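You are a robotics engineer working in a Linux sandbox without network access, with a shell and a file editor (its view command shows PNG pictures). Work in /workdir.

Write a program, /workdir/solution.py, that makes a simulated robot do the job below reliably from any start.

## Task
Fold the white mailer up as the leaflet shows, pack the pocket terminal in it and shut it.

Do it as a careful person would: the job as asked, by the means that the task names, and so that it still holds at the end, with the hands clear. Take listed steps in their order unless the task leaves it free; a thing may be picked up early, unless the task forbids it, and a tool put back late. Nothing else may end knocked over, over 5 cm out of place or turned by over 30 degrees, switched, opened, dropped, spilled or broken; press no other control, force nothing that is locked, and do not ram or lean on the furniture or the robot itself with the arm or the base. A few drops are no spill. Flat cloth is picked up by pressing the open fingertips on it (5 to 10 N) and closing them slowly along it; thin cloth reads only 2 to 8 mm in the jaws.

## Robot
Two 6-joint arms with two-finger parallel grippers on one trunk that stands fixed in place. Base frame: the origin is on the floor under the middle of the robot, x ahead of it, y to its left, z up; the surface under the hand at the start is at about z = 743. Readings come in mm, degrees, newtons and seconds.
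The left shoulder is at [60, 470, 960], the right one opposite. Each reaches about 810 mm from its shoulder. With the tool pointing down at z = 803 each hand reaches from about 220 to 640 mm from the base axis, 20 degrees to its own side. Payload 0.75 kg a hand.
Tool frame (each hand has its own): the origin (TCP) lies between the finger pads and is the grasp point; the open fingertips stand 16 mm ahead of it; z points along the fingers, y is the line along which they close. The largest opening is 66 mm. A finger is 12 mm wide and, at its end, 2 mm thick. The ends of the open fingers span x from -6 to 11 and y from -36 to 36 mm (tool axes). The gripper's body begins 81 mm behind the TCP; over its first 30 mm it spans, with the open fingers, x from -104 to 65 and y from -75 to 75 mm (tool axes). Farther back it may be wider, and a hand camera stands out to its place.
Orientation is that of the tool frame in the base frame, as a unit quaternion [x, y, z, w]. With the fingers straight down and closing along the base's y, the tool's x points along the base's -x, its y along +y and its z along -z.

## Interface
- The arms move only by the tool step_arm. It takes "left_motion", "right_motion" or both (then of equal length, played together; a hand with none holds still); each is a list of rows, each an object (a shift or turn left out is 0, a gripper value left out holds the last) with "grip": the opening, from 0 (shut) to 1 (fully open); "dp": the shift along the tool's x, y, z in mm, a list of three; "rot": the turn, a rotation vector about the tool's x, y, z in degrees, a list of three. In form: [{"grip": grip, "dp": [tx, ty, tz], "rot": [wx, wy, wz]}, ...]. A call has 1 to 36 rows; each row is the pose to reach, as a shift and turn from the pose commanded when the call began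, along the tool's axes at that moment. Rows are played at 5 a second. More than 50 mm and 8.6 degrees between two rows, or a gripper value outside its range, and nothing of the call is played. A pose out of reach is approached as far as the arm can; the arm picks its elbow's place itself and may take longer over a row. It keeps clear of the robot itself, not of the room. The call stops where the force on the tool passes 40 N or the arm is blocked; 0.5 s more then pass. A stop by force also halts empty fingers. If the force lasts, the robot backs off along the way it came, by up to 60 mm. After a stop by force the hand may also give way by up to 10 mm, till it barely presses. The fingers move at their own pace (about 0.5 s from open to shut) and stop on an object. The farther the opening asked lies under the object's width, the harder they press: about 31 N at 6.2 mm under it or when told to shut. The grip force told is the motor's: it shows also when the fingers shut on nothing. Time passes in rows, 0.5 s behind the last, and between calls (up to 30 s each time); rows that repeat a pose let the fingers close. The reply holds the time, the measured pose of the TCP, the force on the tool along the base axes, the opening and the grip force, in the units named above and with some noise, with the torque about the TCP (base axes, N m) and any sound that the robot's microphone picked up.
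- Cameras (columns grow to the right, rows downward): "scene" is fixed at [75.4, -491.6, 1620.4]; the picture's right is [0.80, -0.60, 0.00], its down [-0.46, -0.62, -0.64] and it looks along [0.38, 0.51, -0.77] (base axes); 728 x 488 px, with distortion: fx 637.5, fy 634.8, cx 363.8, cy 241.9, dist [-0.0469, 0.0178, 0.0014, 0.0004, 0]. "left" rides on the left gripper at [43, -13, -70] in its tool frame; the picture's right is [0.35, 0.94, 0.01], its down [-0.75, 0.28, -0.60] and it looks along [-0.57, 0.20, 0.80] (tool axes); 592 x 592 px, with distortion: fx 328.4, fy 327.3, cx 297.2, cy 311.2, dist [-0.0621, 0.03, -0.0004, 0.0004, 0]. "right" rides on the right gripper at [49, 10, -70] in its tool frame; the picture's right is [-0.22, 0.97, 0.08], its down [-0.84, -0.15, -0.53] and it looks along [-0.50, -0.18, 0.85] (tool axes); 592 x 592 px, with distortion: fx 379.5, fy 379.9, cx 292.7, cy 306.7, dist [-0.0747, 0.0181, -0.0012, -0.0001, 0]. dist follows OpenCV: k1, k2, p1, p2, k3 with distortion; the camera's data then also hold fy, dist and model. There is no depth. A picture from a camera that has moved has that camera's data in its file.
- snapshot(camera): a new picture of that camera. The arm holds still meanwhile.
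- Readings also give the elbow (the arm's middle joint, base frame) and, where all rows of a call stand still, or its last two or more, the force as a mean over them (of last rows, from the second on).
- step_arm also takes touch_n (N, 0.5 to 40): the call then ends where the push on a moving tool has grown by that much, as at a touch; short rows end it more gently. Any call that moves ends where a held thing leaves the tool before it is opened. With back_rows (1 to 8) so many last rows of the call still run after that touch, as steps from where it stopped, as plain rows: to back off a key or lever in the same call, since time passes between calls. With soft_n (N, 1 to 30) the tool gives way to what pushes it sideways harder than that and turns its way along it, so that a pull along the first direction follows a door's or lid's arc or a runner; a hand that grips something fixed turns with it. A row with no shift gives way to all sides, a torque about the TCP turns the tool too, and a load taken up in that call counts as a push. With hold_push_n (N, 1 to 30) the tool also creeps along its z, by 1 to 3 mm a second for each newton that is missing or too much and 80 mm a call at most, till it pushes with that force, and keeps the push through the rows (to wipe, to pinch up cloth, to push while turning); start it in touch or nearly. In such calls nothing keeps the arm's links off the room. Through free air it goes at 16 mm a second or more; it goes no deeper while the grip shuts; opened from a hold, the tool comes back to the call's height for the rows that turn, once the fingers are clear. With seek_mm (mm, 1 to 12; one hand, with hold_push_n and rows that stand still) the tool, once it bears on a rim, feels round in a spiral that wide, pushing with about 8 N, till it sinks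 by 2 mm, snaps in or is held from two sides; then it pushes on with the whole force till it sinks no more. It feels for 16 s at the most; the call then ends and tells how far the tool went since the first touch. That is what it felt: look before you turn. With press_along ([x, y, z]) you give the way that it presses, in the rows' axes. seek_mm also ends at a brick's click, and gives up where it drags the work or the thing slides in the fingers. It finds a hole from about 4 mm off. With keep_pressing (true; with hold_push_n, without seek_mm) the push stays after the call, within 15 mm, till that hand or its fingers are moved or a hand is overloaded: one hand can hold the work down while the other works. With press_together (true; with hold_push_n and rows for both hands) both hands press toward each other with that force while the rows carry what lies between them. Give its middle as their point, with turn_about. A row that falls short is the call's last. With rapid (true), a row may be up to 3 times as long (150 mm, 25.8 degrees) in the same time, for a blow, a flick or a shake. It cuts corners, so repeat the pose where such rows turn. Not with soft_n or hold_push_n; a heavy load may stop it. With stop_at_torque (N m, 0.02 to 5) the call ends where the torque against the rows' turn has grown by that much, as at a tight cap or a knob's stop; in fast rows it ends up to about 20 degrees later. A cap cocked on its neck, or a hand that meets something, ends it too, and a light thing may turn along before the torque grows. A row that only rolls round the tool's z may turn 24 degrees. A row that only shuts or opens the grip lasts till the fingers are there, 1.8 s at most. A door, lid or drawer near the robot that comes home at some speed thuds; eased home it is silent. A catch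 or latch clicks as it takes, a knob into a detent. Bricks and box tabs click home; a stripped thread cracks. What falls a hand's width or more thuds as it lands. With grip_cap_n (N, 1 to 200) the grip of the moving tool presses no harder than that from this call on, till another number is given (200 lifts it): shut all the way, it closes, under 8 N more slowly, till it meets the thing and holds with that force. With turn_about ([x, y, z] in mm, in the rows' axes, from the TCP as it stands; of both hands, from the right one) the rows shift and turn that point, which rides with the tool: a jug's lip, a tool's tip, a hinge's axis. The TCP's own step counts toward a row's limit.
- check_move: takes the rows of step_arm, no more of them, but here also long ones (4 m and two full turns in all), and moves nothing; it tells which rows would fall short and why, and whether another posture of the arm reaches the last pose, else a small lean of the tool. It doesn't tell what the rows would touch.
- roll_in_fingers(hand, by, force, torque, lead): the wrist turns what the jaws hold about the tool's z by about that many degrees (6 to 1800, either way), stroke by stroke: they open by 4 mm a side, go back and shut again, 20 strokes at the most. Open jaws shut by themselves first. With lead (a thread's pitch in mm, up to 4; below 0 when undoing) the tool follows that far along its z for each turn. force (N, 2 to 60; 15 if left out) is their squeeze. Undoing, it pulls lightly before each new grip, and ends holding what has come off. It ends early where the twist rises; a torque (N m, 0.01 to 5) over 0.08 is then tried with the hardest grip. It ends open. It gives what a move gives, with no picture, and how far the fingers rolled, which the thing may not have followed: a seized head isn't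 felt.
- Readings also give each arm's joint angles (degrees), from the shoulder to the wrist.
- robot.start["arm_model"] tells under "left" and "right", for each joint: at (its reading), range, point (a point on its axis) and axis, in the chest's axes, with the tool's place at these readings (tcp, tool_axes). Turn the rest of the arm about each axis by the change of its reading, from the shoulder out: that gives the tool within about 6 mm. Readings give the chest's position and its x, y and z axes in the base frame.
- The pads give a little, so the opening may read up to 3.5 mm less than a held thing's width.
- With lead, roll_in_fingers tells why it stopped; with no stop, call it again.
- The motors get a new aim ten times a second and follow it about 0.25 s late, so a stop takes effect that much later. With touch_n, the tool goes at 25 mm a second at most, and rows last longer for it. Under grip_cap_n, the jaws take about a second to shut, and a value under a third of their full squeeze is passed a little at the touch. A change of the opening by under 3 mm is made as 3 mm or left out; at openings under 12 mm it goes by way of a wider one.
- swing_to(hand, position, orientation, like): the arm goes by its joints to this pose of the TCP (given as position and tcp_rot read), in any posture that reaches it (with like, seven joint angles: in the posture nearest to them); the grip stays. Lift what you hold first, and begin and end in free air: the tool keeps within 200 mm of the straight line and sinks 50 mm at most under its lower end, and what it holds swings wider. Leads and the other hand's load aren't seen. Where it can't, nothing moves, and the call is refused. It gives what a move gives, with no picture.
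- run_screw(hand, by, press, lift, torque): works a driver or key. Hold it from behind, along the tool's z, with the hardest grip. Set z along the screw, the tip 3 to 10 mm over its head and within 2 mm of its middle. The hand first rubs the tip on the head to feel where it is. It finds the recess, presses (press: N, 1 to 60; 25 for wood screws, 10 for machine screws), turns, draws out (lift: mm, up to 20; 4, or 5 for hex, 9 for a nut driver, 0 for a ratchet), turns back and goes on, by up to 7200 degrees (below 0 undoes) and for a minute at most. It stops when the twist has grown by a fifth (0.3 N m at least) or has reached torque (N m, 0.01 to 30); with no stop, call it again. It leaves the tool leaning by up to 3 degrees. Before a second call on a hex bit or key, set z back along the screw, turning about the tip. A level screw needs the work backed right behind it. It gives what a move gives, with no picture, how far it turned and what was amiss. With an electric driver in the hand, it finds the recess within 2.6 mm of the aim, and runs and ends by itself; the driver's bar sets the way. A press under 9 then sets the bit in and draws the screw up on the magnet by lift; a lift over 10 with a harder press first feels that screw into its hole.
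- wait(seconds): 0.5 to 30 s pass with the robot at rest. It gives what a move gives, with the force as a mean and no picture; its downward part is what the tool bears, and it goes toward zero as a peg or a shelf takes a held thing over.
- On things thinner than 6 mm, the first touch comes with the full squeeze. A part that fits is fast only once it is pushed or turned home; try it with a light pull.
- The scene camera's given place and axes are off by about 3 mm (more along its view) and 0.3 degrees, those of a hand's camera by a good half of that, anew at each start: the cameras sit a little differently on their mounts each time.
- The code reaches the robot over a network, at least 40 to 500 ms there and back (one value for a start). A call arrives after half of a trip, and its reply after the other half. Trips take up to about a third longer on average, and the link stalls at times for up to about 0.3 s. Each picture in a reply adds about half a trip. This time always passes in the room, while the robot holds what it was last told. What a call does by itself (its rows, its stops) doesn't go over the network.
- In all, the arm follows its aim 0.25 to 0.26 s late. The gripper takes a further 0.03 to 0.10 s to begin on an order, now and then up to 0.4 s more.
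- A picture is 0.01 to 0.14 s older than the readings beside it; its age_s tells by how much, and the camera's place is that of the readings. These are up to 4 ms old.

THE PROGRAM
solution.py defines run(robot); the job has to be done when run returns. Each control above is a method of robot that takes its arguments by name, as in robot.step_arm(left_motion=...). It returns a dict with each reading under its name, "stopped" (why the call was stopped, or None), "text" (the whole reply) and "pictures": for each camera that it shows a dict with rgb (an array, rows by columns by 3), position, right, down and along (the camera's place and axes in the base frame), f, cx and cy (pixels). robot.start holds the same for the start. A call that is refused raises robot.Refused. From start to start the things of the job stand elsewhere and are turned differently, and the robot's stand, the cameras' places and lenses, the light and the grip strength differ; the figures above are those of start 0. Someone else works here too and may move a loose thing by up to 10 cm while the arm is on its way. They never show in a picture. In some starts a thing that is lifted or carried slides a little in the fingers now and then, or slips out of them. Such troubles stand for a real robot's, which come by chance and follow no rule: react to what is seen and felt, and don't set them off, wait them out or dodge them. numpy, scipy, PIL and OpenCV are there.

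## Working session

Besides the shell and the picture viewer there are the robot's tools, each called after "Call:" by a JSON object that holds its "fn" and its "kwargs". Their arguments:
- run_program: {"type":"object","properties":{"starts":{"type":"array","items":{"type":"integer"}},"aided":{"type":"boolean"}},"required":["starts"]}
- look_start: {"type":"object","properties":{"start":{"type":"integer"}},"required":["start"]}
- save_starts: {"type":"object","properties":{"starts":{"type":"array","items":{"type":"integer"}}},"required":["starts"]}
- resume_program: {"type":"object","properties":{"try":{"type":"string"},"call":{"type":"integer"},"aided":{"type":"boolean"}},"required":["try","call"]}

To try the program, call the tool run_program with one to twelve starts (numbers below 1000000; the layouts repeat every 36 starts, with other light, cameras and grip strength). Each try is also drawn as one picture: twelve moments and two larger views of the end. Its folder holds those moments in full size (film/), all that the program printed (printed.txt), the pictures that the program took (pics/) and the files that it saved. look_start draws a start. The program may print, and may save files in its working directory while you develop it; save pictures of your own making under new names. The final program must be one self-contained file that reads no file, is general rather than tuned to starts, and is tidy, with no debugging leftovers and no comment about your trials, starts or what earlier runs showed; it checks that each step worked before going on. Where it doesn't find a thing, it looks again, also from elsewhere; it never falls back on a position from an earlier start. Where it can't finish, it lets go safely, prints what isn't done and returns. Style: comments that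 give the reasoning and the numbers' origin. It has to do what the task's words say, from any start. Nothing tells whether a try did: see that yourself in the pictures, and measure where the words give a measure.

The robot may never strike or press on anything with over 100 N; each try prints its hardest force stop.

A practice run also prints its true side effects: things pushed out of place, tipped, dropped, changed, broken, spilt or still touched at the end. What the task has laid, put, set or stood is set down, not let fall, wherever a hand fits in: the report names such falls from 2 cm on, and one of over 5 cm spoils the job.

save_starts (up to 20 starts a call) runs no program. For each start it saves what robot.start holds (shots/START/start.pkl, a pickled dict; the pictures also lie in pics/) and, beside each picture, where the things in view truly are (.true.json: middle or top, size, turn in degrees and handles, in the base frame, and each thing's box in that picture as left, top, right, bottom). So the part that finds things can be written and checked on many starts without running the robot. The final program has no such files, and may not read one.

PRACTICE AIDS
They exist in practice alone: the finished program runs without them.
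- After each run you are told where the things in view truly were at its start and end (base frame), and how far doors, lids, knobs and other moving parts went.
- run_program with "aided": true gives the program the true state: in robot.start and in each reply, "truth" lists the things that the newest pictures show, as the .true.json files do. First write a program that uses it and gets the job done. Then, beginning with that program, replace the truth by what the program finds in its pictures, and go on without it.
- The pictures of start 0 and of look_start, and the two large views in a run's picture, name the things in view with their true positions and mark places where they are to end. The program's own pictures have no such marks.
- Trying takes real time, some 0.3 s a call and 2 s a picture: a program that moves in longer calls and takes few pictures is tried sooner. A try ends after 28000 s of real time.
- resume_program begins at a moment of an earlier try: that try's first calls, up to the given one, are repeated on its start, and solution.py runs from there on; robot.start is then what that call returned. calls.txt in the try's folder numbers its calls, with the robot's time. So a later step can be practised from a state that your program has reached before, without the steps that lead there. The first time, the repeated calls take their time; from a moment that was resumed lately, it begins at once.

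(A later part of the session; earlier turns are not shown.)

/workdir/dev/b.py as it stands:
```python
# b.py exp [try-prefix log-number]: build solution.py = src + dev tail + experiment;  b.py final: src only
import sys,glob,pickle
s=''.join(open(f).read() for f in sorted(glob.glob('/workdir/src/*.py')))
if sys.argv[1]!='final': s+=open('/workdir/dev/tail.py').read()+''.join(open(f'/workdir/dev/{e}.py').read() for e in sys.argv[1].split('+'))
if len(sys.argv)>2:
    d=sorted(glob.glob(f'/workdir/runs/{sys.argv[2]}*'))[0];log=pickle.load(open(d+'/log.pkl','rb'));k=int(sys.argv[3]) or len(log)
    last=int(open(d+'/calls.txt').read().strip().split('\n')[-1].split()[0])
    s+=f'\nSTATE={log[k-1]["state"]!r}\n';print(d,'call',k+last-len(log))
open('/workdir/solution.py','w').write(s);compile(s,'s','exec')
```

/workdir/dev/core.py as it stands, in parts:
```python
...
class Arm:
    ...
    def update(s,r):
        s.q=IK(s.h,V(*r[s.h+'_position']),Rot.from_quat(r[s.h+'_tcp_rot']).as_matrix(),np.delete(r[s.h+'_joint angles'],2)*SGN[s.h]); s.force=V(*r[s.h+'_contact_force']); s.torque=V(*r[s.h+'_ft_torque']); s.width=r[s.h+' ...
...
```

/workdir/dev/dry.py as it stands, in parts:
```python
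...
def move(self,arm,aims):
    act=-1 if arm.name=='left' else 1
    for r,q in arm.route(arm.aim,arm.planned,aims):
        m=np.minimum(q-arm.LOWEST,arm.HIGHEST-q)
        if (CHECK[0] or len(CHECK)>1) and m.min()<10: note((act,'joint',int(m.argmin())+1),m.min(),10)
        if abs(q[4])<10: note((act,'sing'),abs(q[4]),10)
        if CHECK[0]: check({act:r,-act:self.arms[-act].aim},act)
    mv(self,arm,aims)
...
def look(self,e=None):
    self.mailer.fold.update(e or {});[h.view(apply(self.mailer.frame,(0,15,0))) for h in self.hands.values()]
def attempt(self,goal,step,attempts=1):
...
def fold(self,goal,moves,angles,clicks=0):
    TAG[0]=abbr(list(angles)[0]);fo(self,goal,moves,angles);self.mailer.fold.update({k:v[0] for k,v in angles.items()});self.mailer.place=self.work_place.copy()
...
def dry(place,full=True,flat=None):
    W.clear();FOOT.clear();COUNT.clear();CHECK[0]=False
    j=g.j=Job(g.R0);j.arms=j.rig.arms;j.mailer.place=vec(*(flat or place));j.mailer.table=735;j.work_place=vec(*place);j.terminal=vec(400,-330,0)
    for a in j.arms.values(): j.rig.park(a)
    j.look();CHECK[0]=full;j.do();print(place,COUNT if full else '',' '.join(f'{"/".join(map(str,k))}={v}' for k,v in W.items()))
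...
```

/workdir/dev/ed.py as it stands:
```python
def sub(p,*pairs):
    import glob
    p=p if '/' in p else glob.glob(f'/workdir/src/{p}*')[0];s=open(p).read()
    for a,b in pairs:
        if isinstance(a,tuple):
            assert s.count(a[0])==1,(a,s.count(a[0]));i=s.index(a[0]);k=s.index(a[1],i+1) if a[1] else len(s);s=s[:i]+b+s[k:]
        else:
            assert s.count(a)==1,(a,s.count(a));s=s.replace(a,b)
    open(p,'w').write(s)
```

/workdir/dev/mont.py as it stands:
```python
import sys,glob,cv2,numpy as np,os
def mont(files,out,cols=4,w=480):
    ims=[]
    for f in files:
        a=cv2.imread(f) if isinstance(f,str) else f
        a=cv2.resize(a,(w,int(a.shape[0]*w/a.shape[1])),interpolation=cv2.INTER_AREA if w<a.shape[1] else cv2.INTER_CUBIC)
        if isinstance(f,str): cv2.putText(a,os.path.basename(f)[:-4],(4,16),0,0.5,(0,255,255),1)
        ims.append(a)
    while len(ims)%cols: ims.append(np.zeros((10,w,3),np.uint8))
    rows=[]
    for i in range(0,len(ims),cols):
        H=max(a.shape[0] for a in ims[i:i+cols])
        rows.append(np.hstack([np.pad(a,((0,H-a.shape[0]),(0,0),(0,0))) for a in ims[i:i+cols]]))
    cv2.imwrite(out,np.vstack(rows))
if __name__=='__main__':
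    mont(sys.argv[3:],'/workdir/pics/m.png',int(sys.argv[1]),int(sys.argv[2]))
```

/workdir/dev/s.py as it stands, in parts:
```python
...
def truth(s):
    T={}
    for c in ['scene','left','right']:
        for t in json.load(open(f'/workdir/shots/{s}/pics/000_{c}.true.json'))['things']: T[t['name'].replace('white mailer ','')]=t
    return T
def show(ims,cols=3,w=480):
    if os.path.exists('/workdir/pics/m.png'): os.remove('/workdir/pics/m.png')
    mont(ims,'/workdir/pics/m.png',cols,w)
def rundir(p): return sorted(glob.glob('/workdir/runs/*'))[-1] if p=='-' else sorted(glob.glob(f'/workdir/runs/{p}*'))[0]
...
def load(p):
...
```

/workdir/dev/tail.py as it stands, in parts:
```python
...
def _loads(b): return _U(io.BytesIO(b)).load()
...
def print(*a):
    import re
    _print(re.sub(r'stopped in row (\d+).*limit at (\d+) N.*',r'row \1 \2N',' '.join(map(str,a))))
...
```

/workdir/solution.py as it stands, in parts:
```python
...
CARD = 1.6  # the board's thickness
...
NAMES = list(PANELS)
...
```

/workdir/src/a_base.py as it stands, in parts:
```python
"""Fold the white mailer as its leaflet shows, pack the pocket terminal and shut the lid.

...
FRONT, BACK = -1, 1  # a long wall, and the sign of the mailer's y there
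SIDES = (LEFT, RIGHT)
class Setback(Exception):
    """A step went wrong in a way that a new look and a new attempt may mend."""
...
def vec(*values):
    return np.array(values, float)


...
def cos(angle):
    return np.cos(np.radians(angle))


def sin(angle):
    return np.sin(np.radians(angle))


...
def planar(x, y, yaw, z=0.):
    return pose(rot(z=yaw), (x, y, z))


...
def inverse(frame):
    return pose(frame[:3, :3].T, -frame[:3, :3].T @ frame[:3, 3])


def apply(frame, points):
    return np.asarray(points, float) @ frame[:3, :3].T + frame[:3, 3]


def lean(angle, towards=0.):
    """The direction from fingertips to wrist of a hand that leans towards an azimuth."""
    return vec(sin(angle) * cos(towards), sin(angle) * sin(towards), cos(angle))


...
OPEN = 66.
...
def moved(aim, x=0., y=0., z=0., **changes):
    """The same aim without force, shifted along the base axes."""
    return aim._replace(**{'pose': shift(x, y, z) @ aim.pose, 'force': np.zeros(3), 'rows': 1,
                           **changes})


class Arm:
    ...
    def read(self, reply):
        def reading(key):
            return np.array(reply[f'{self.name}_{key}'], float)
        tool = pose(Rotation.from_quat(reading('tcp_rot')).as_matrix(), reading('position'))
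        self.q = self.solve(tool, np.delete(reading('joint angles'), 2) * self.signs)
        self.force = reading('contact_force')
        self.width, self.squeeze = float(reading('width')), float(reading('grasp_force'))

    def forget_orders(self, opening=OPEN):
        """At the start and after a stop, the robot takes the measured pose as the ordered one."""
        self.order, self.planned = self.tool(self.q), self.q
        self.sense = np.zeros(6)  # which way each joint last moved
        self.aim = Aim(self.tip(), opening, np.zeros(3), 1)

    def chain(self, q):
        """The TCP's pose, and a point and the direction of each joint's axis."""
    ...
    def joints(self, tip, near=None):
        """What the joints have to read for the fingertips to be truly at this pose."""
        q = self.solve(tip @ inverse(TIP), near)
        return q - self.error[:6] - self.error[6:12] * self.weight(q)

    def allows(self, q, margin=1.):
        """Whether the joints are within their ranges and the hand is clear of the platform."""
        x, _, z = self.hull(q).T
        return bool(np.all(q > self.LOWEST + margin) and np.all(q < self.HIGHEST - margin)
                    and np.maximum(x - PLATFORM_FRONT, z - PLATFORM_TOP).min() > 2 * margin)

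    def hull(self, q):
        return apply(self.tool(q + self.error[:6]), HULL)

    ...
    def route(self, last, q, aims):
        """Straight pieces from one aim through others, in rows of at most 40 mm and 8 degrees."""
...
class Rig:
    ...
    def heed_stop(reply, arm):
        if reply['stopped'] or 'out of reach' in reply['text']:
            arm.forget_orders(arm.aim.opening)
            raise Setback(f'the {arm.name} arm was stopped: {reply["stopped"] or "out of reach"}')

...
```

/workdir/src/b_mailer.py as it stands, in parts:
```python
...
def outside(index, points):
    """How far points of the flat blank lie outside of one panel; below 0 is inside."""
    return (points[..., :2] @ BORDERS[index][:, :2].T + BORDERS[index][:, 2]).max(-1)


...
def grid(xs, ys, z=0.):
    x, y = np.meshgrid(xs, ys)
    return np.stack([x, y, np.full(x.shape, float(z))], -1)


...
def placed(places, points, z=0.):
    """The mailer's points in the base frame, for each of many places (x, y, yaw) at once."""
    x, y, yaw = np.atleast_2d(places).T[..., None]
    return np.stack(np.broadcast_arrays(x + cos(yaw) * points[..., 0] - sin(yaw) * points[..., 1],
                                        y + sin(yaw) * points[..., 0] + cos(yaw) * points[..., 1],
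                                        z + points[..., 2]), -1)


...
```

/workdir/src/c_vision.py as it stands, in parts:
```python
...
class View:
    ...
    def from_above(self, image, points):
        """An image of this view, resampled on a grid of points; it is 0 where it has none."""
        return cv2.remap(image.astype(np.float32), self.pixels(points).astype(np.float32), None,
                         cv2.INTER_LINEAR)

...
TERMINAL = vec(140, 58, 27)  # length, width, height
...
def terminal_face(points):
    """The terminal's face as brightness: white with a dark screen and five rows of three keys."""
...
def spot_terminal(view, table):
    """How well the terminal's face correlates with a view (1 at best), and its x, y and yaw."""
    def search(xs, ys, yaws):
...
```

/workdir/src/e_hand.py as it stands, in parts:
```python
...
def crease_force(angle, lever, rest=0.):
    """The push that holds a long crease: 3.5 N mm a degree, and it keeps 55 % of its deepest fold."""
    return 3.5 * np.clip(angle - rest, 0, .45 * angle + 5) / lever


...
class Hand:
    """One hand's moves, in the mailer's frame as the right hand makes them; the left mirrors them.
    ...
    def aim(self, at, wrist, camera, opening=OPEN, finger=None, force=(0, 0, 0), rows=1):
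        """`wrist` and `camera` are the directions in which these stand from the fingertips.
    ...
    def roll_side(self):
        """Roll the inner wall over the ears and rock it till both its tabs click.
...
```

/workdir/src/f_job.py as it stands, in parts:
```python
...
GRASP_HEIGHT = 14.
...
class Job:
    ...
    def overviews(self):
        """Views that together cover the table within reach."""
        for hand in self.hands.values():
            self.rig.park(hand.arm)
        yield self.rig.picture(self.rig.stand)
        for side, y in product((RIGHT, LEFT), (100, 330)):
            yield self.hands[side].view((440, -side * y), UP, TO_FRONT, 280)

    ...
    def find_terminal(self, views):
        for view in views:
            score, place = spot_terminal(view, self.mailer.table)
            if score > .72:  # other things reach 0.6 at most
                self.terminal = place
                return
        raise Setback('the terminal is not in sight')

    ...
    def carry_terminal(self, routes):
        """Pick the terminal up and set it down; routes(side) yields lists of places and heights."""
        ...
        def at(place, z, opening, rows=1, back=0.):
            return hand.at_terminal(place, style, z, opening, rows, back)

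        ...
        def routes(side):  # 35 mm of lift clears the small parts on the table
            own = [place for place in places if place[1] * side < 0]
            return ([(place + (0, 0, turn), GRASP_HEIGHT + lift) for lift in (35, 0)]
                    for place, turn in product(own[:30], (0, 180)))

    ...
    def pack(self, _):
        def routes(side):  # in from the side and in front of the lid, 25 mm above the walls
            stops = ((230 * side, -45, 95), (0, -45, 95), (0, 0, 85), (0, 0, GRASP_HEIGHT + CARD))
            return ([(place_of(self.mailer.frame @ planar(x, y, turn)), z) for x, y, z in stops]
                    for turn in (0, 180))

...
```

```bash
cd /workdir/dev; sed -n 1,40p g.py | cut -c1-260; python - <<'E'
exec(open('s.py').read())
for r,ns in(('062_start3',(115,149,150,177,178,179)),('062_start0',(100,101,102)),('062_start2',(128,129,130))):
  log=pickle.load(open(rundir(r)+'/log.pkl','rb'))
  for n in ns:
    l=log[n-1];j=_loads(l['state']);R=l['r']
    print(r[-1],n,l['control'],*[x for a in j.rig.arms.values() for x in(a.q[3:],R[a.name+'_contact_force'],R[a.name+'_ft_torque'])])
  for n,v,T,j,w in load(r)[:6]:
    v=v()
    if v.q is not None: print(v.arm.name,v.mount[:3,3],end='')
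  print()
E
```

```text
# offline clearance checks on the real source
from s import *
from scipy.spatial import ConvexHull
from scipy.optimize import nnls
import itertools
exec('def tname'+open('/workdir/dev/tail.py').read().split('def tname')[1].split('def true_folds')[0])
def bx(x,y,z): return np.array(list(itertools.product(x,y,z)),float)
_H={}
def hand_parts(side,op):
    if (side,op) in _H: return _H[side,op]
    w=op/2;P={}
    for s in(1,-1):
        P['t%+d'%s]=np.vstack([bx((-2,8),(w,w+2.5),(16,)),bx((-7,11.6),(w,w+9),(4,))])*[1,s,1]
        P['f%+d'%s]=np.vstack([bx((-7,11.6),(w,w+9),(4,)),bx((-21,22),(w,w+28),(-30,)),bx((-28,28),(w+2,w+31),(-42,-52))])*[1,s,1]
        P['c%+d'%s]=bx((-21,21),(w+5,w+30),(-52,-72))*[1,s,1]
    P['rail']=bx((-21,21),(-79,79),(-71,-98));P['cam']=bx((20,65),(-30,5),(-68,-95))*[1,-side,1]
    P['motor']=bx((-38,30),(-35,35),(-86,-140));P['d405']=bx((-112,-35),(-23,23),(-95,-140));P['wrist']=bx((-32,32),(-36,36),(-140,-225))
    _H[side,op]={k:(v-TIP[:3,3],np.unique(np.round(ConvexHull(v-TIP[:3,3]).equations,5),axis=0)) for k,v in P.items()};return _H[side,op]
class R0:
    start=start(0)
j=Job(R0);j.arms=j.rig.arms;j.mailer.place=vec(360,25,-90);A=lambda s,at,w,c,*a,**k:j.hands[s].aim(at,w,vec(*c),*a,**k)
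AB={abbr(n):n for n in NAMES[1:]}
_F,_FP=sample_faces(8);PTS=np.r_[_F,EDGE];PP=np.r_[_FP,EDGE_PANEL]
def hd(A,B):
    if np.linalg.norm(np.maximum(0,np.maximum(A.min(0)-B.max(0),B.min(0)-A.max(0))))>40: return 40.
    M=np.vstack([np.hstack([A.T,-B.T]),1e4*np.r_[np.ones(len(A)),np.zeros(len(B))],1e4*np.r_[np.zeros(len(A)),np.ones(len(B))]])
    return nnls(M,vec(0,0,0,1e4,1e4),maxiter=2000)[1]
def world(side,aim):
    W={k:apply(aim.pose,v[0]) for k,v in hand_parts(side,aim.opening).items()};a=j.arms[side];q=a.joints(aim.pose)
    W['fore']=bx((-30,30),(-45,45),(0,300))@(rot(z=q[0])@rot(y=q[1]+q[2])).T+a.chain(q)[1][2];return W,q
def gaps(side,aim,fold={},plat=True):
    m=j.mailer;fr=m.panel_frames({AB.get(k,k):v for k,v in fold.items()});P=apply(inverse(aim.pose)@m.frame,folded(fr,PTS,PP));G={}
    for k,(v,E) in hand_parts(side,aim.opening).items():
        d=(P@E[:,:3].T+E[:,3]).max(1);o=np.full(len(NAMES),99.);np.minimum.at(o,PP,d)
        for i,n in enumerate(NAMES): G[k,'B' if i==0 else abbr(n)]=o[i]
        G[k,'table']=apply(aim.pose,v)[:,2].min()-m.table
    if plat:
        for k,v in world(side,aim)[0].items(): G[k,'plat']=hd(v,bx((-200,175),(-605,605),(813,833)))
    return G
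def ck(l=None,r=None,tag='',lim=10,**fold):
3 115 step_arm [-30.1  33.7  63.8] [-2.1, 0.2, 2.1] [-0.03, -0.09, -0.02] [109.6  37.5 -62.4] [1.0, 2.3, 1.4] [0.0, -0.06, -0.01]
3 149 swing_to [-60.5  37.1 -77. ] [1.1, -1.0, -0.5] [-0.01, 0.04, -0.04] [ 29.6  32.3 -58.4] [-2.9, -5.7, 19.0] [-0.13, 0.04, 0.03]
3 150 step_arm [-74.1  27.2 -71.4] [-0.2, -1.2, 0.7] [0.03, -0.02, -0.04] [ 30.2  32.1 -58.6] [-0.6, -0.9, 5.0] [-0.05, 0.05, -0.03]
3 177 swing_to [-59.1  38.1 -77.1] [1.9, -0.6, -0.7] [-0.03, 0.01, -0.04] [ 29.8  33.4 -59. ] [-3.2, -5.6, 18.9] [-0.14, 0.06, 0.01]
3 178 step_arm [-75.5  28.5 -68.6] [-9.8, 8.5, 17.9] [0.03, 0.33, -0.13] [ 29.1  33.7 -58.4] [-3.0, -4.6, 19.0] [-0.04, 0.03, -0.02]
3 179 wait [-75.8  28.3 -68.5] [-4.7, 0.3, 7.3] [-0.1, 0.17, -0.03] [ 29.1  33.7 -58.4] [-4.1, -4.8, 18.9] [-0.09, 0.03, 0.03]
right [ 46.2  16.8 -72.2]right [ 46.6  16.7 -72.3]left [ 51.2  -9.2 -69. ]left [ 51.8  -8.9 -68.9]right [ 46.5  16.9 -72.4]
0 100 swing_to [-51.8  36.1 -81.6] [1.2, -0.5, -0.3] [0.02, -0.02, -0.03] [ 31.   30.4 -59.6] [-2.8, -5.0, 16.6] [-0.11, 0.05, -0.02]
0 101 step_arm [-68.9  26.4 -71.7] [-8.5, 8.4, 15.1] [0.01, 0.33, -0.1] [ 30.3  30.7 -59. ] [-2.9, -3.1, 17.9] [-0.05, 0.06, -0.03]
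0 102 wait [-69.2  26.2 -71.3] [-6.0, 2.0, 8.6] [-0.03, 0.2, -0.11] [ 30.3  30.7 -59. ] [-3.0, -3.5, 17.3] [-0.04, 0.01, 0.01]
right [ 46.9  10.1 -69.9]right [ 47.2  10.1 -69.6]left [ 43.1 -13.8 -68.9]left [ 43.5 -13.1 -68.9]right [ 47.   10.1 -69.7]
2 128 swing_to [-57.5  37.9 -79.7] [1.5, -1.1, -1.1] [0.0, 0.01, -0.07] [ 31.4  29.5 -53.5] [-0.8, -3.0, 17.6] [-0.01, 0.03, -0.01]
2 129 step_arm [-72.7  29.  -71.6] [-9.2, 6.6, 15.2] [0.03, 0.23, -0.14] [ 31.4  29.6 -53.6] [-1.7, -3.0, 17.9] [-0.05, 0.07, 0.04]
2 130 wait [-73.   28.8 -71.4] [-5.4, 2.5, 7.7] [-0.04, 0.17, -0.06] [ 31.4  29.6 -53.5] [-1.4, -2.0, 19.4] [-0.06, 0.07, 0.0]
right [ 44.8  14.3 -71.3]right [ 45.8  13.9 -71. ]left [ 49.5 -14.2 -69.2]left [ 49.6 -13.7 -69.3]right [ 44.8  14.4 -71.3]
```

```bash
cd /workdir/dev; cat > t1.py <<'E'
exec(open('s.py').read())
ims=[]
for n,v,T,j,w in load('062_start4'):
    if n>40: break
    v=v();s,p=spot_terminal(v,733);print(n,v.arm.name,'%.2f'%s,p,end=' | ')
    if n>27: ims.append(np.uint8(np.clip(v.rgb*200,0,255))[...,::-1].copy())
show(ims[:6],3,420)
log=pickle.load(open(rundir('062_start4')+'/log.pkl','rb'));print([(i+1,l['control'][:4],l['where'][-3]) for i,l in enumerate(log)][27:41])
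E
python t1.py
```

```text
3 scene 0.79 [ 516.5 -158.    -5. ] | 5 right 0.48 [770.    1.5  94. ] | 7 right 0.48 [ 739. -372.   -4.] | 9 left 0.52 [ 299.  -67. -169.] | 11 left 0.46 [757.5 512.  -86. ] | 14 right 0.53 [311.5 259.  170. ] | 16 right 0.55 [ 226.   220.5 -178. ] | 18 right 0.58 [184.  88.   3.] | 21 left 0.52 [688.5 407.  -42. ] | 23 left 0.57 [622.   27.5 172. ] | 25 left 0.58 [ 538. -234.   -4.] | 27 scene 0.79 [ 516.5 -158.    -5. ] | 28 scene 0.78 [ 510.5 -162.    -5. ] | 31 right 0.67 [ 513.  -166.5   -5. ] | 33 scene 0.78 [ 510.5 -162.    -5. ] | 36 right 0.68 [ 513.  -166.5   -4. ] | 38 right 0.65 [ 513.  -166.5   -5. ] | 40 scene 0.78 [ 510.5 -162.    -5. ] | [(28, 'snap', 'find_terminal'), (29, 'swin', 'carry_terminal'), (30, 'step', 'carry_terminal'), (31, 'snap', 'park_terminal'), (32, 'swin', 'overviews'), (33, 'snap', 'find_terminal'), (34, 'swin', 'carry_terminal'), (35, 'step', 'carry_terminal'), (36, 'snap', 'park_terminal'), (37, 'step', 'carry_terminal'), (38, 'snap', 'park_terminal'), (39, 'swin', 'overviews'), (40, 'snap', 'find_terminal'), (41, 'swin', 'carry_terminal')]
```

View /workdir/pics/m.png

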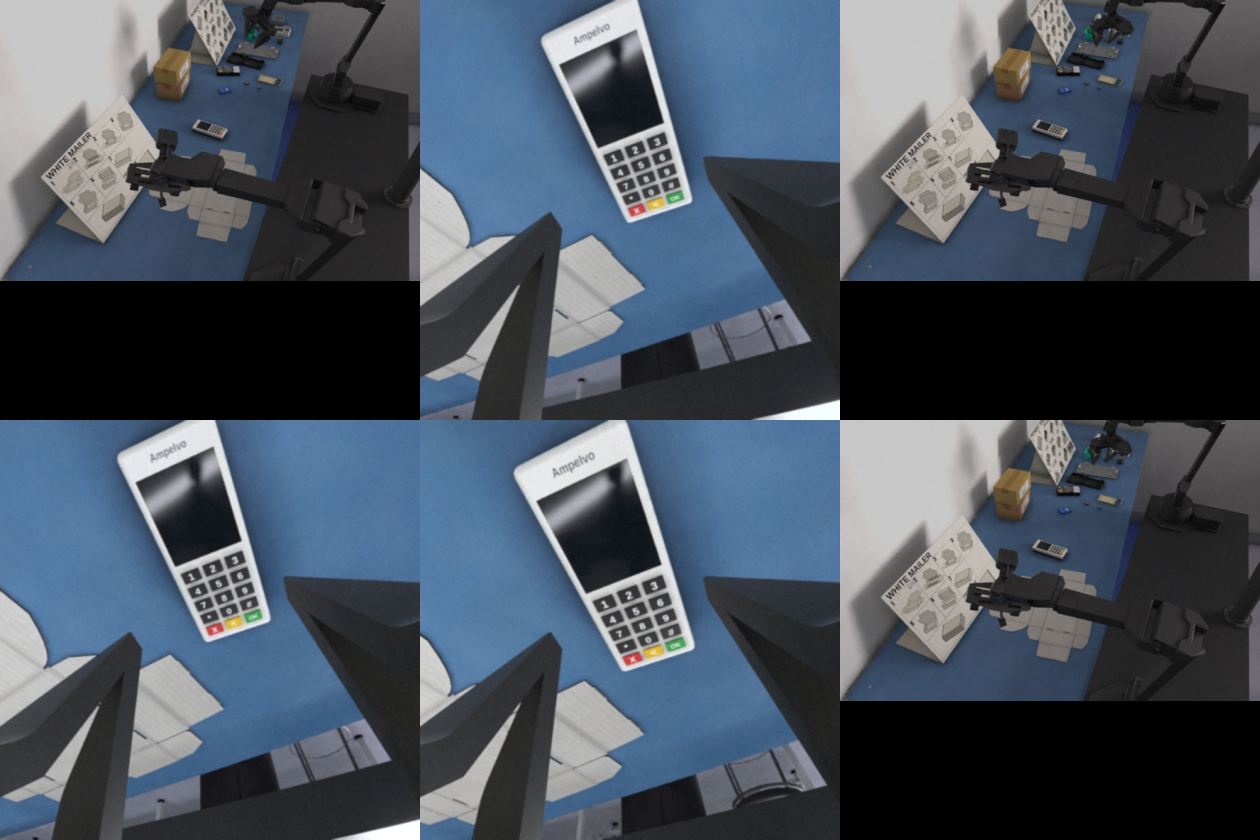

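```bash
cd /workdir/dev; cat > t1.py <<'E'
exec(open('s.py').read())
ims=[];G=grid(np.arange(-85,85,.6),np.arange(-42,42,.6))
ims.append(cv2.cvtColor(np.uint8(np.clip(terminal_face(G),0,1)*230),cv2.COLOR_GRAY2BGR))
for r,lim in(('062_start4',39),('062_start3',36),('062_start2',36),('062_start0',12)):
  for n,v,T,j,w in load(r):
    if n>lim: break
    if 'pocket terminal' not in T: continue
    t=T['pocket terminal'];v=v();jj=_loads(pickle.load(open(rundir(r)+'/log.pkl','rb'))[30]['state']);v.arm.error={'scene':jj.rig.stand,'left':jj.rig.arms[-1],'right':jj.rig.arms[1]}[v.arm.name].error
    s,p=spot_terminal(v,jj.mailer.table);ok=np.linalg.norm(p[:2]-t['centre'][:2])<20
    if not ok: p=vec(*t['centre'][:2],t['yaw']+90)
    a=np.uint8(np.clip(v.from_above(v.rgb,apply(planar(*p,jj.mailer.table+27),G))*200,0,255))[...,::-1].copy()
    cv2.putText(a,f'{r[-1]}/{n} {v.arm.name[0]} {s:.2f}{"" if ok else " MISS"}',(2,14),0,.5,(0,255,255),1);ims.append(a)
show(ims,5,284)
E
python t1.py
```

```text
(no output)
```

View /workdir/pics/m.png

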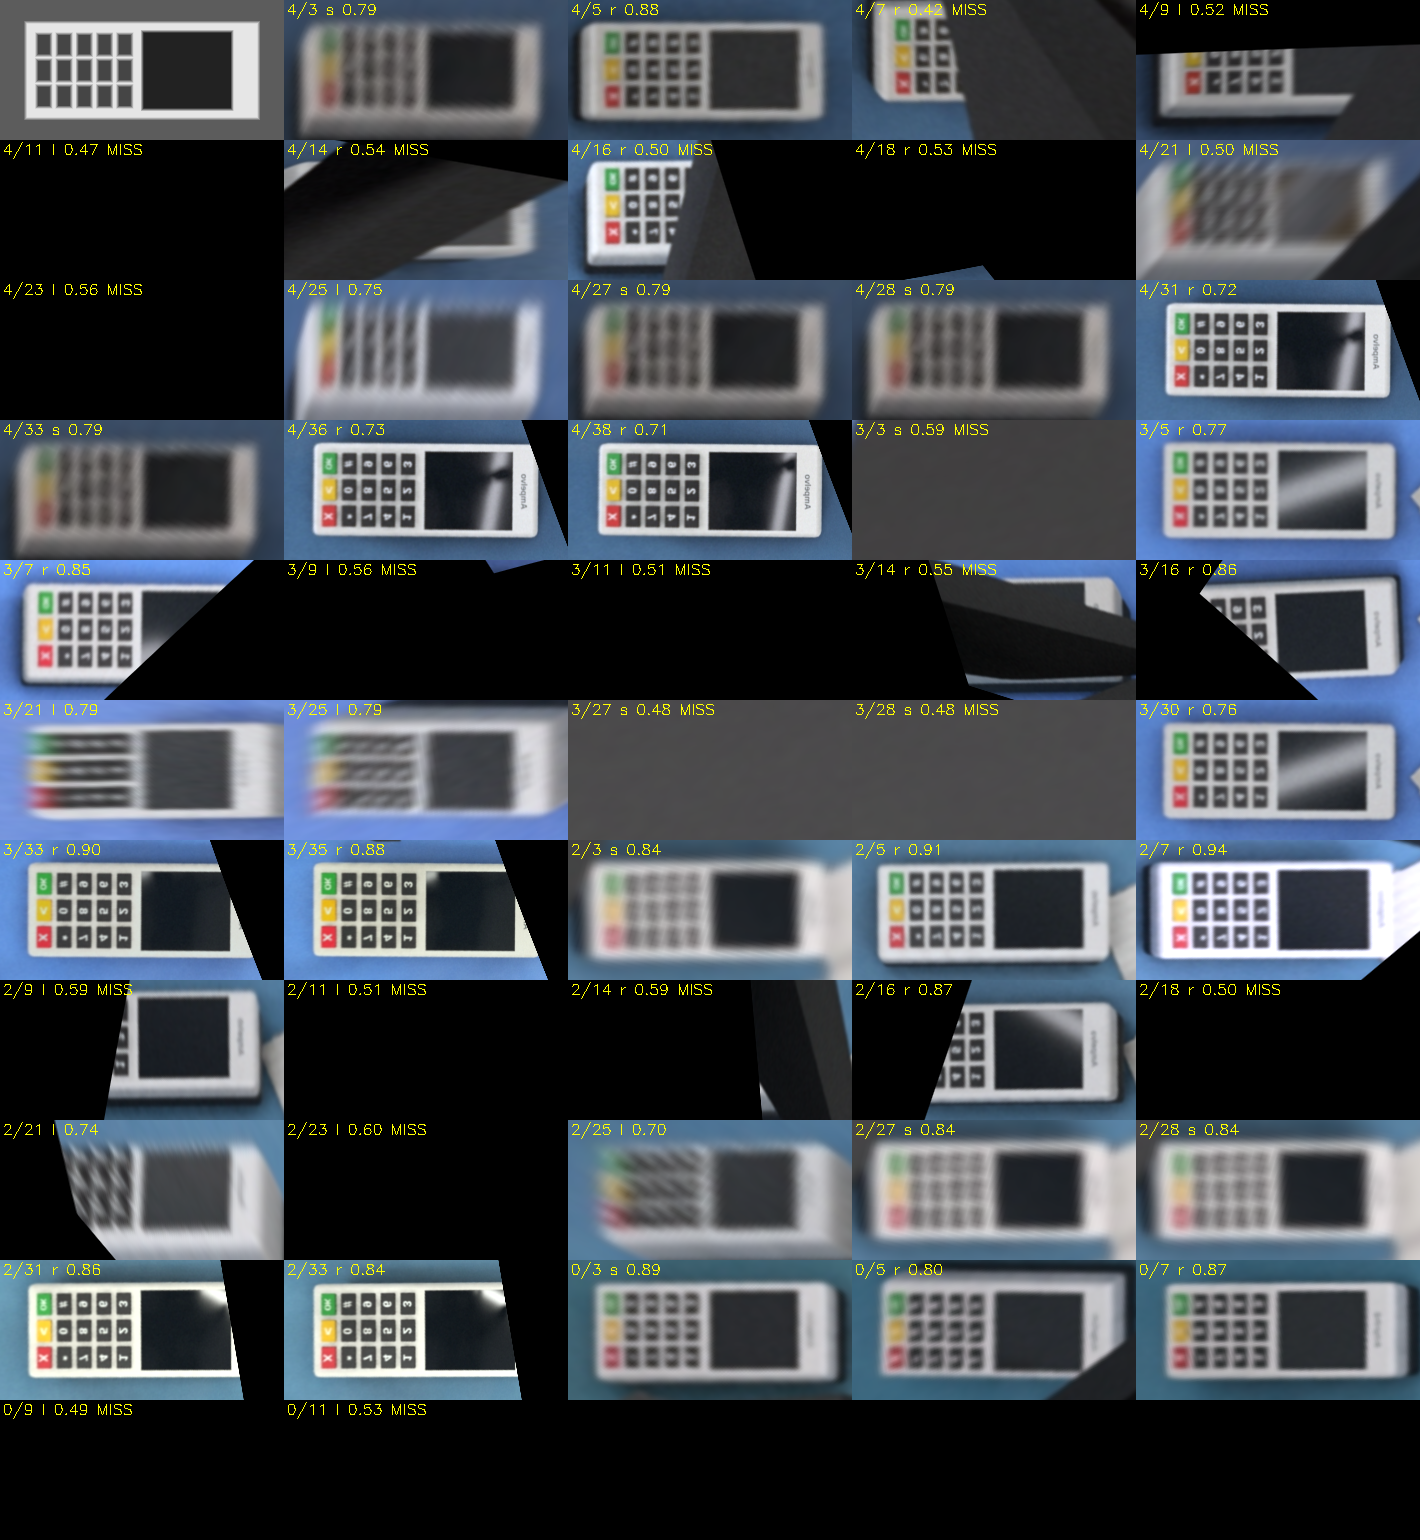

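```bash
cd /workdir/dev; python - <<'E'
exec(open('s.py').read())
print(truth(0)['pocket terminal'])
for k in('pocket terminal','white mailer','lid'):
    print(k,sorted({tuple(truth(s)[k]['size']) for s in range(36) if k in truth(s)}))
print([(s,truth(s)['pocket terminal']['size'][0]) for s in range(36) if 'pocket terminal' in truth(s)])
E
```

```text
{'name': 'pocket terminal', 'centre': [590.0, -297.0, 756.0], 'size': [58.0, 140.0, 27.0], 'yaw': 93.0, 'tilt': 0, 'foot_top_z': [743.0, 770.0], 'box': [350, 323, 436, 444]}
pocket terminal [(58.0, 140.0, 27.0)]
white mailer [(191.0, 112.0, 2.0)]Traceback (most recent call last):
  File "<stdin>", line 4, in <module>
KeyError: 'size'
```

```bash
cd /workdir/dev; cat > e1.py <<'E'
from ed import sub
sub('a',
("        self.heed_stop(reply, arm)\n\n    def park","        self.heed_stop(reply)\n\n    def park"),
("for step, aim in steps]}), arm)","for step, aim in steps]}))"),
(("    @staticmethod\n    def heed_stop","    def picture"),'''    def heed_stop(self, reply):
        if reply['stopped'] or 'out of reach' in reply['text']:
            for arm in self.arms.values():
                arm.forget_orders(arm.aim.opening)
            raise Setback(reply['stopped'] or 'a place was out of reach')

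'''))
sub('c',
("    def search(xs, ys, yaws):","    def search(xs, ys, yaws, rise=0.):"),
("grid(xs, ys, table + TERMINAL[2]), grid(span, span)","grid(xs, ys, table + TERMINAL[2] + rise), grid(span, span)"),
("""            face, weights = terminal_face(local), inside / inside.sum()
""","""            weights = inside - .8 * (abs(local - (27, 0, 0)) < (25, 21, 1)).all(-1)  # the screen glares
            face, weights = terminal_face(local), weights / weights.sum()
"""),
(("    span = np.arange(-84, 84.1, .5)",None),'''    span = np.arange(-86., 87)  # from close by, a few mm in the camera's height spoil the match
    return max((search(x + span, y + span, yaw + np.arange(-4, 5), rise) for rise in range(-9, 10, 3)),
               key=itemgetter(0))
'''))
sub('e',
("""                      at((angle + 90) / 2, 26, 22), at(90, 26, 12), at(90, 26, 0, 3)])
""","""                      at((angle + 90) / 2, 26, 22), at(90, 26, 12), at(90, 26, 0, 3)])
        self.mailer.fold['wall', FRONT] = 90.
"""),
("""                        for angles in np.linspace(now, (upright, 90), 4)]])
""","""                        for angles in np.linspace(now, (upright, 90), 4)]])
        self.mailer.fold.update({'lid': upright, ('wall', BACK): 90.})
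"""),
("""        rest = min(self.mailer.fold['ear', self.side, FRONT], 60)
        before, after = at(rest, 25), at(80, 22)""","""        before, after = at(-25, 25), at(80, 22)  # creasing the wall has bent its ears back"""),
("*map(at, np.linspace(rest, deepest, 10))]","*map(at, np.linspace(-25, deepest, 11))]"),
("at(57, 55, 11, 12.5, 3)","at(57, 55, 16, 12.5, 3)"),
("LID_DEPTH + 29 * cos(flap), 29 * sin(flap)","LID_DEPTH + 30 * cos(flap), 30 * sin(flap)"),("crease_force(flap, 29,","crease_force(flap, 30,"))
sub('f',("('top', side): (90, 45), ('inner', side): (90, 45)}","('top', side): (90, 0), ('inner', side): (90, 0)}"),("{'lid': (42, 32)}","{'lid': (40, 28)}"))
E
python e1.py; cat > t2.py <<'E'
exec(open('s.py').read())
hit=[];miss=[];t0=time.process_time()
for r,lim in(('062_start4',39),('062_start3',40),('062_start2',40),('062_start0',28),('054_start1',40)):
  jj=_loads(pickle.load(open(rundir(r)+'/log.pkl','rb'))[30]['state'])
  for n,v,T,j,w in load(r):
    if n>lim and not('pack' in w): continue
    v=v();v.arm.error={'scene':jj.rig.stand,'left':jj.rig.arms[-1],'right':jj.rig.arms[1]}[v.arm.name].error
    s,p=spot_terminal(v,jj.mailer.table);ok='pocket terminal' in T and np.linalg.norm(p[:2]-T['pocket terminal']['centre'][:2])<25
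    (hit if ok else miss).append(f'{s:.2f}'+v.arm.name[0])
print(*sorted(hit));print(*sorted(miss)[-12:],(time.process_time()-t0)/(len(hit)+len(miss)))
E
python t2.py; python - <<'E'
exec(open('dry.py').read().split('if __name__')[0])
for p in((362,55,-88),(350,69,-84),(387,55,-88)):
 for side in SIDES:
  for outer in(20,60,88):
    j=g.j=Job(g.R0);j.arms=j.rig.arms;j.mailer.place=vec(*p);j.mailer.table=735;CHECK[0]=False
    j.mailer.fold.update({('outer',side):outer,('top',side):50})
    def sw(self,*aims):
        a=self.arm;R=a.route(aims[0],a.joints(aims[0].pose),aims);b=[(i,np.round(q),a.hull(q)[:,0].min().round()) for i,(r,q) in enumerate(R) if not a.allows(q,3)]
        if b: print(p,side,outer,len(R),b[0],b[-1][0])
        raise Setback('')
    Hand.swing=sw
    try: j.hands[side].roll_side()
    except Setback: pass
E
```

```text
0.49r 0.51l 0.51r 0.51s 0.52l 0.52s 0.54l 0.54s 0.58l 0.59l 0.64l 0.66l 0.67r 0.68s 0.69s 0.69s 0.69s 0.71l 0.72l 0.74r 0.76s 0.76s 0.76s 0.79r 0.79r 0.81r 0.81r 0.81s 0.81s 0.81s 0.82r 0.82r 0.82r 0.82r 0.82s 0.83l 0.83r 0.83r 0.84r 0.84r 0.84r 0.84r 0.84r 0.84s 0.85r 0.86l 0.86r 0.86r 0.87r 0.87r 0.88r 0.91r
0.43l 0.43l 0.43r 0.44l 0.44l 0.44l 0.45r 0.46l 0.46r 0.46s 0.47r 0.48l 0.7185181050681818
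(362, 55, -88) -1 20 26 (15, array([ -42.,   22.,  120.,  -55.,   21., -176.]), np.float64(218.0)) 25
(362, 55, -88) -1 60 26 (15, array([ -42.,   22.,  120.,  -55.,   21., -176.]), np.float64(218.0)) 25
(362, 55, -88) -1 88 26 (15, array([ -42.,   22.,  120.,  -55.,   21., -176.]), np.float64(218.0)) 25
(362, 55, -88) 1 20 26 (13, array([ 48.,  32., 104.,  64.,  23., 173.]), np.float64(229.0)) 25
(362, 55, -88) 1 60 26 (0, array([ 37.,  11., 117.,  52.,  34., 178.]), np.float64(233.0)) 25
(362, 55, -88) 1 88 26 (0, array([  39.,   11.,  114.,   48.,   35., -177.]), np.float64(232.0)) 14
(350, 69, -84) -1 20 26 (15, array([ -43.,   19.,  126.,  -61.,   17., -174.]), np.float64(195.0)) 25
(350, 69, -84) -1 60 26 (15, array([ -43.,   19.,  126.,  -61.,   17., -174.]), np.float64(195.0)) 25
(350, 69, -84) -1 88 26 (15, array([ -43.,   19.,  126.,  -61.,   17., -174.]), np.float64(195.0)) 25
(350, 69, -84) 1 20 26 (13, array([ 49.,  34., 101.,  61.,  26., 174.]), np.float64(228.0)) 25
(350, 69, -84) 1 60 26 (0, array([ 38.,  13., 114.,  51.,  37., 176.]), np.float64(239.0)) 25
(350, 69, -84) 1 88 26 (0, array([  40.,   14.,  110.,   48.,   38., -178.]), np.float64(237.0)) 14
(387, 55, -88) -1 20 26 (15, array([ -39.,   24.,  116.,  -51.,   24., -178.]), np.float64(243.0)) 25
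(387, 55, -88) -1 60 26 (15, array([ -39.,   24.,  116.,  -51.,   24., -178.]), np.float64(243.0)) 25
(387, 55, -88) -1 88 26 (15, array([ -39.,   24.,  116.,  -51.,   24., -178.]), np.float64(243.0)) 25
(387, 55, -88) 1 20 26 (12, array([ 45.,  34., 101.,  61.,  26., 173.]), np.float64(255.0)) 25
(387, 55, -88) 1 60 26 (0, array([ 35.,  14., 112.,  50.,  37., 178.]), np.float64(258.0)) 25
(387, 55, -88) 1 88 26 (0, array([  37.,   14.,  109.,   47.,   37., -177.]), np.float64(257.0)) 14
```

```bash
cd /workdir/dev; cat > e1.py <<'E'
from ed import sub
sub('e',("""+ back * lean(38),
                            lean(38) + .1""","""+ back * lean(24),
                            lean(24) + .1"""))
sub('f',("if score > .72:  # other things reach 0.6 at most","if score > .62:  # other things reach 0.5 at most"),
(("        *way, (place, height) = route","    def park_terminal"),'''        *way, (place, height) = [(self.terminal, GRASP_HEIGHT + LIFT), *route]
        try:
            hand.move(*[at(*stop, 0, 3) for stop in way])
            check_grip()
            hand.move(at(place, height + 15, 0, 3))
        except Setback:
            if holding():
                hand.move(moved(hand.arm.aim, z=30), at(*way[0], 0))
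                set_down(self.terminal, GRASP_HEIGHT)
            raise
        set_down(place, height)
        hand.move(*[at(stop, max(z, 95), OPEN) for stop, z in way[:1:-1]], moved(at(*way[1], OPEN), z=100))
        self.terminal = place

'''),
("""        def check_grip():
            if abs(hand.arm.width - TERMINAL[1]) > 5:
                raise Setback('the terminal is not in the jaws')
""","""        def holding():
            return abs(hand.arm.width - TERMINAL[1]) < 5

        def check_grip():
            if not holding():
                raise Setback('the terminal is not in the jaws')

        def set_down(place, z):
            hand.move(at(place, z - 2, 0, 4), at(place, z, 63, 3), at(place, z + 25, 63, 4))
"""),
("""        def routes(side):  # 35 mm of lift clears the small parts on the table
""","""        def routes(side):
"""),("for lift in (35, 0)]","for lift in (LIFT, 0)]"),
("GRASP_HEIGHT = 14.\n","GRASP_HEIGHT = 14.  # half the terminal's height\nLIFT = 30.  # clears the small parts on the table\n"),
("""            stops = ((230 * side, -45, 95), (0, -45, 95), (0, 0, 85), (0, 0, GRASP_HEIGHT + CARD))""",
"""            stops = ((230 * side, -45, GRASP_HEIGHT + LIFT), (200 * side, -45, 90), (0, -45, 90),
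                     (0, 0, 85), (0, 0, GRASP_HEIGHT + CARD))"""),
("    def pack(self, _):","    def pack(self, attempt):"),
(("""        self.carry_terminal(routes)
        self.find_terminal(self.look())""","    def fold_flap"),'''        def packed():
            self.find_terminal(chain(self.look(), self.overviews()))
            corners = placed(self.terminal, grid((-1, 1), (-1, 1)).reshape(-1, 3) * TERMINAL / 2)
            return outside(NAMES.index('floor'), apply(inverse(self.mailer.frame), corners)).max() < 3

        if attempt and packed():
            return True
        self.carry_terminal(routes)
        return packed()

'''))
sub('a',("from itertools import product","from itertools import chain, product"))
E
python e1.py; python - <<'E'
exec(open('dry.py').read().split('if __name__')[0])
for p in((362,55,-88),(350,69,-84),(387,55,-88),(375,45,-92)):
 for side in SIDES:
  for outer in(20,60,88):
    j=g.j=Job(g.R0);j.arms=j.rig.arms;j.mailer.place=vec(*p);j.mailer.table=735;CHECK[0]=False
    j.mailer.fold.update({('outer',side):outer,('top',side):50})
    try: j.hands[side].roll_side()
    except Setback: print(p,side,outer,'fail')
print(W)
E
sed -i 's/\[h.view(apply(self.mailer.frame,(0,15,0))) for h in self.hands.values()\]$/return [h.view(apply(self.mailer.frame,(0,15,0))) for h in self.hands.values()]/' dry.py; python -c "
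exec(open('dry.py').read().split('if __name__')[0])
dry((362,55,-88));dry((355,55,-85),False)"; python b.py x
```

```text
(362, 55, -88) -1 20 fail
(350, 69, -84) -1 20 fail
(387, 55, -88) -1 20 fail
(375, 45, -92) -1 20 fail
(375, 45, -92) -1 60 fail
{}
(362, 55, -88) {'swing_to': 79, 'step_arm': 115, 'wait': 6} where/-1/cam/table=10 where/cam/d405=20 where/-1/rail/plat=14
(355, 55, -85)  
```

```bash
cd /workdir/dev; cat > e1.py <<'E'
from ed import sub
sub('e',("""+ back * lean(24),
                            lean(24) + .1""","""+ back * lean(20),
                            lean(20) + .1"""))
sub('f',("""for x, y, z in stops]
                    for turn in (0, 180))""","""for x, y, z in stops]
                    for turn in (0, 180) if (self.terminal - self.mailer.place)[1] * side < 0)"""))
E
python e1.py; python b.py x
```

```text
(no output)
```

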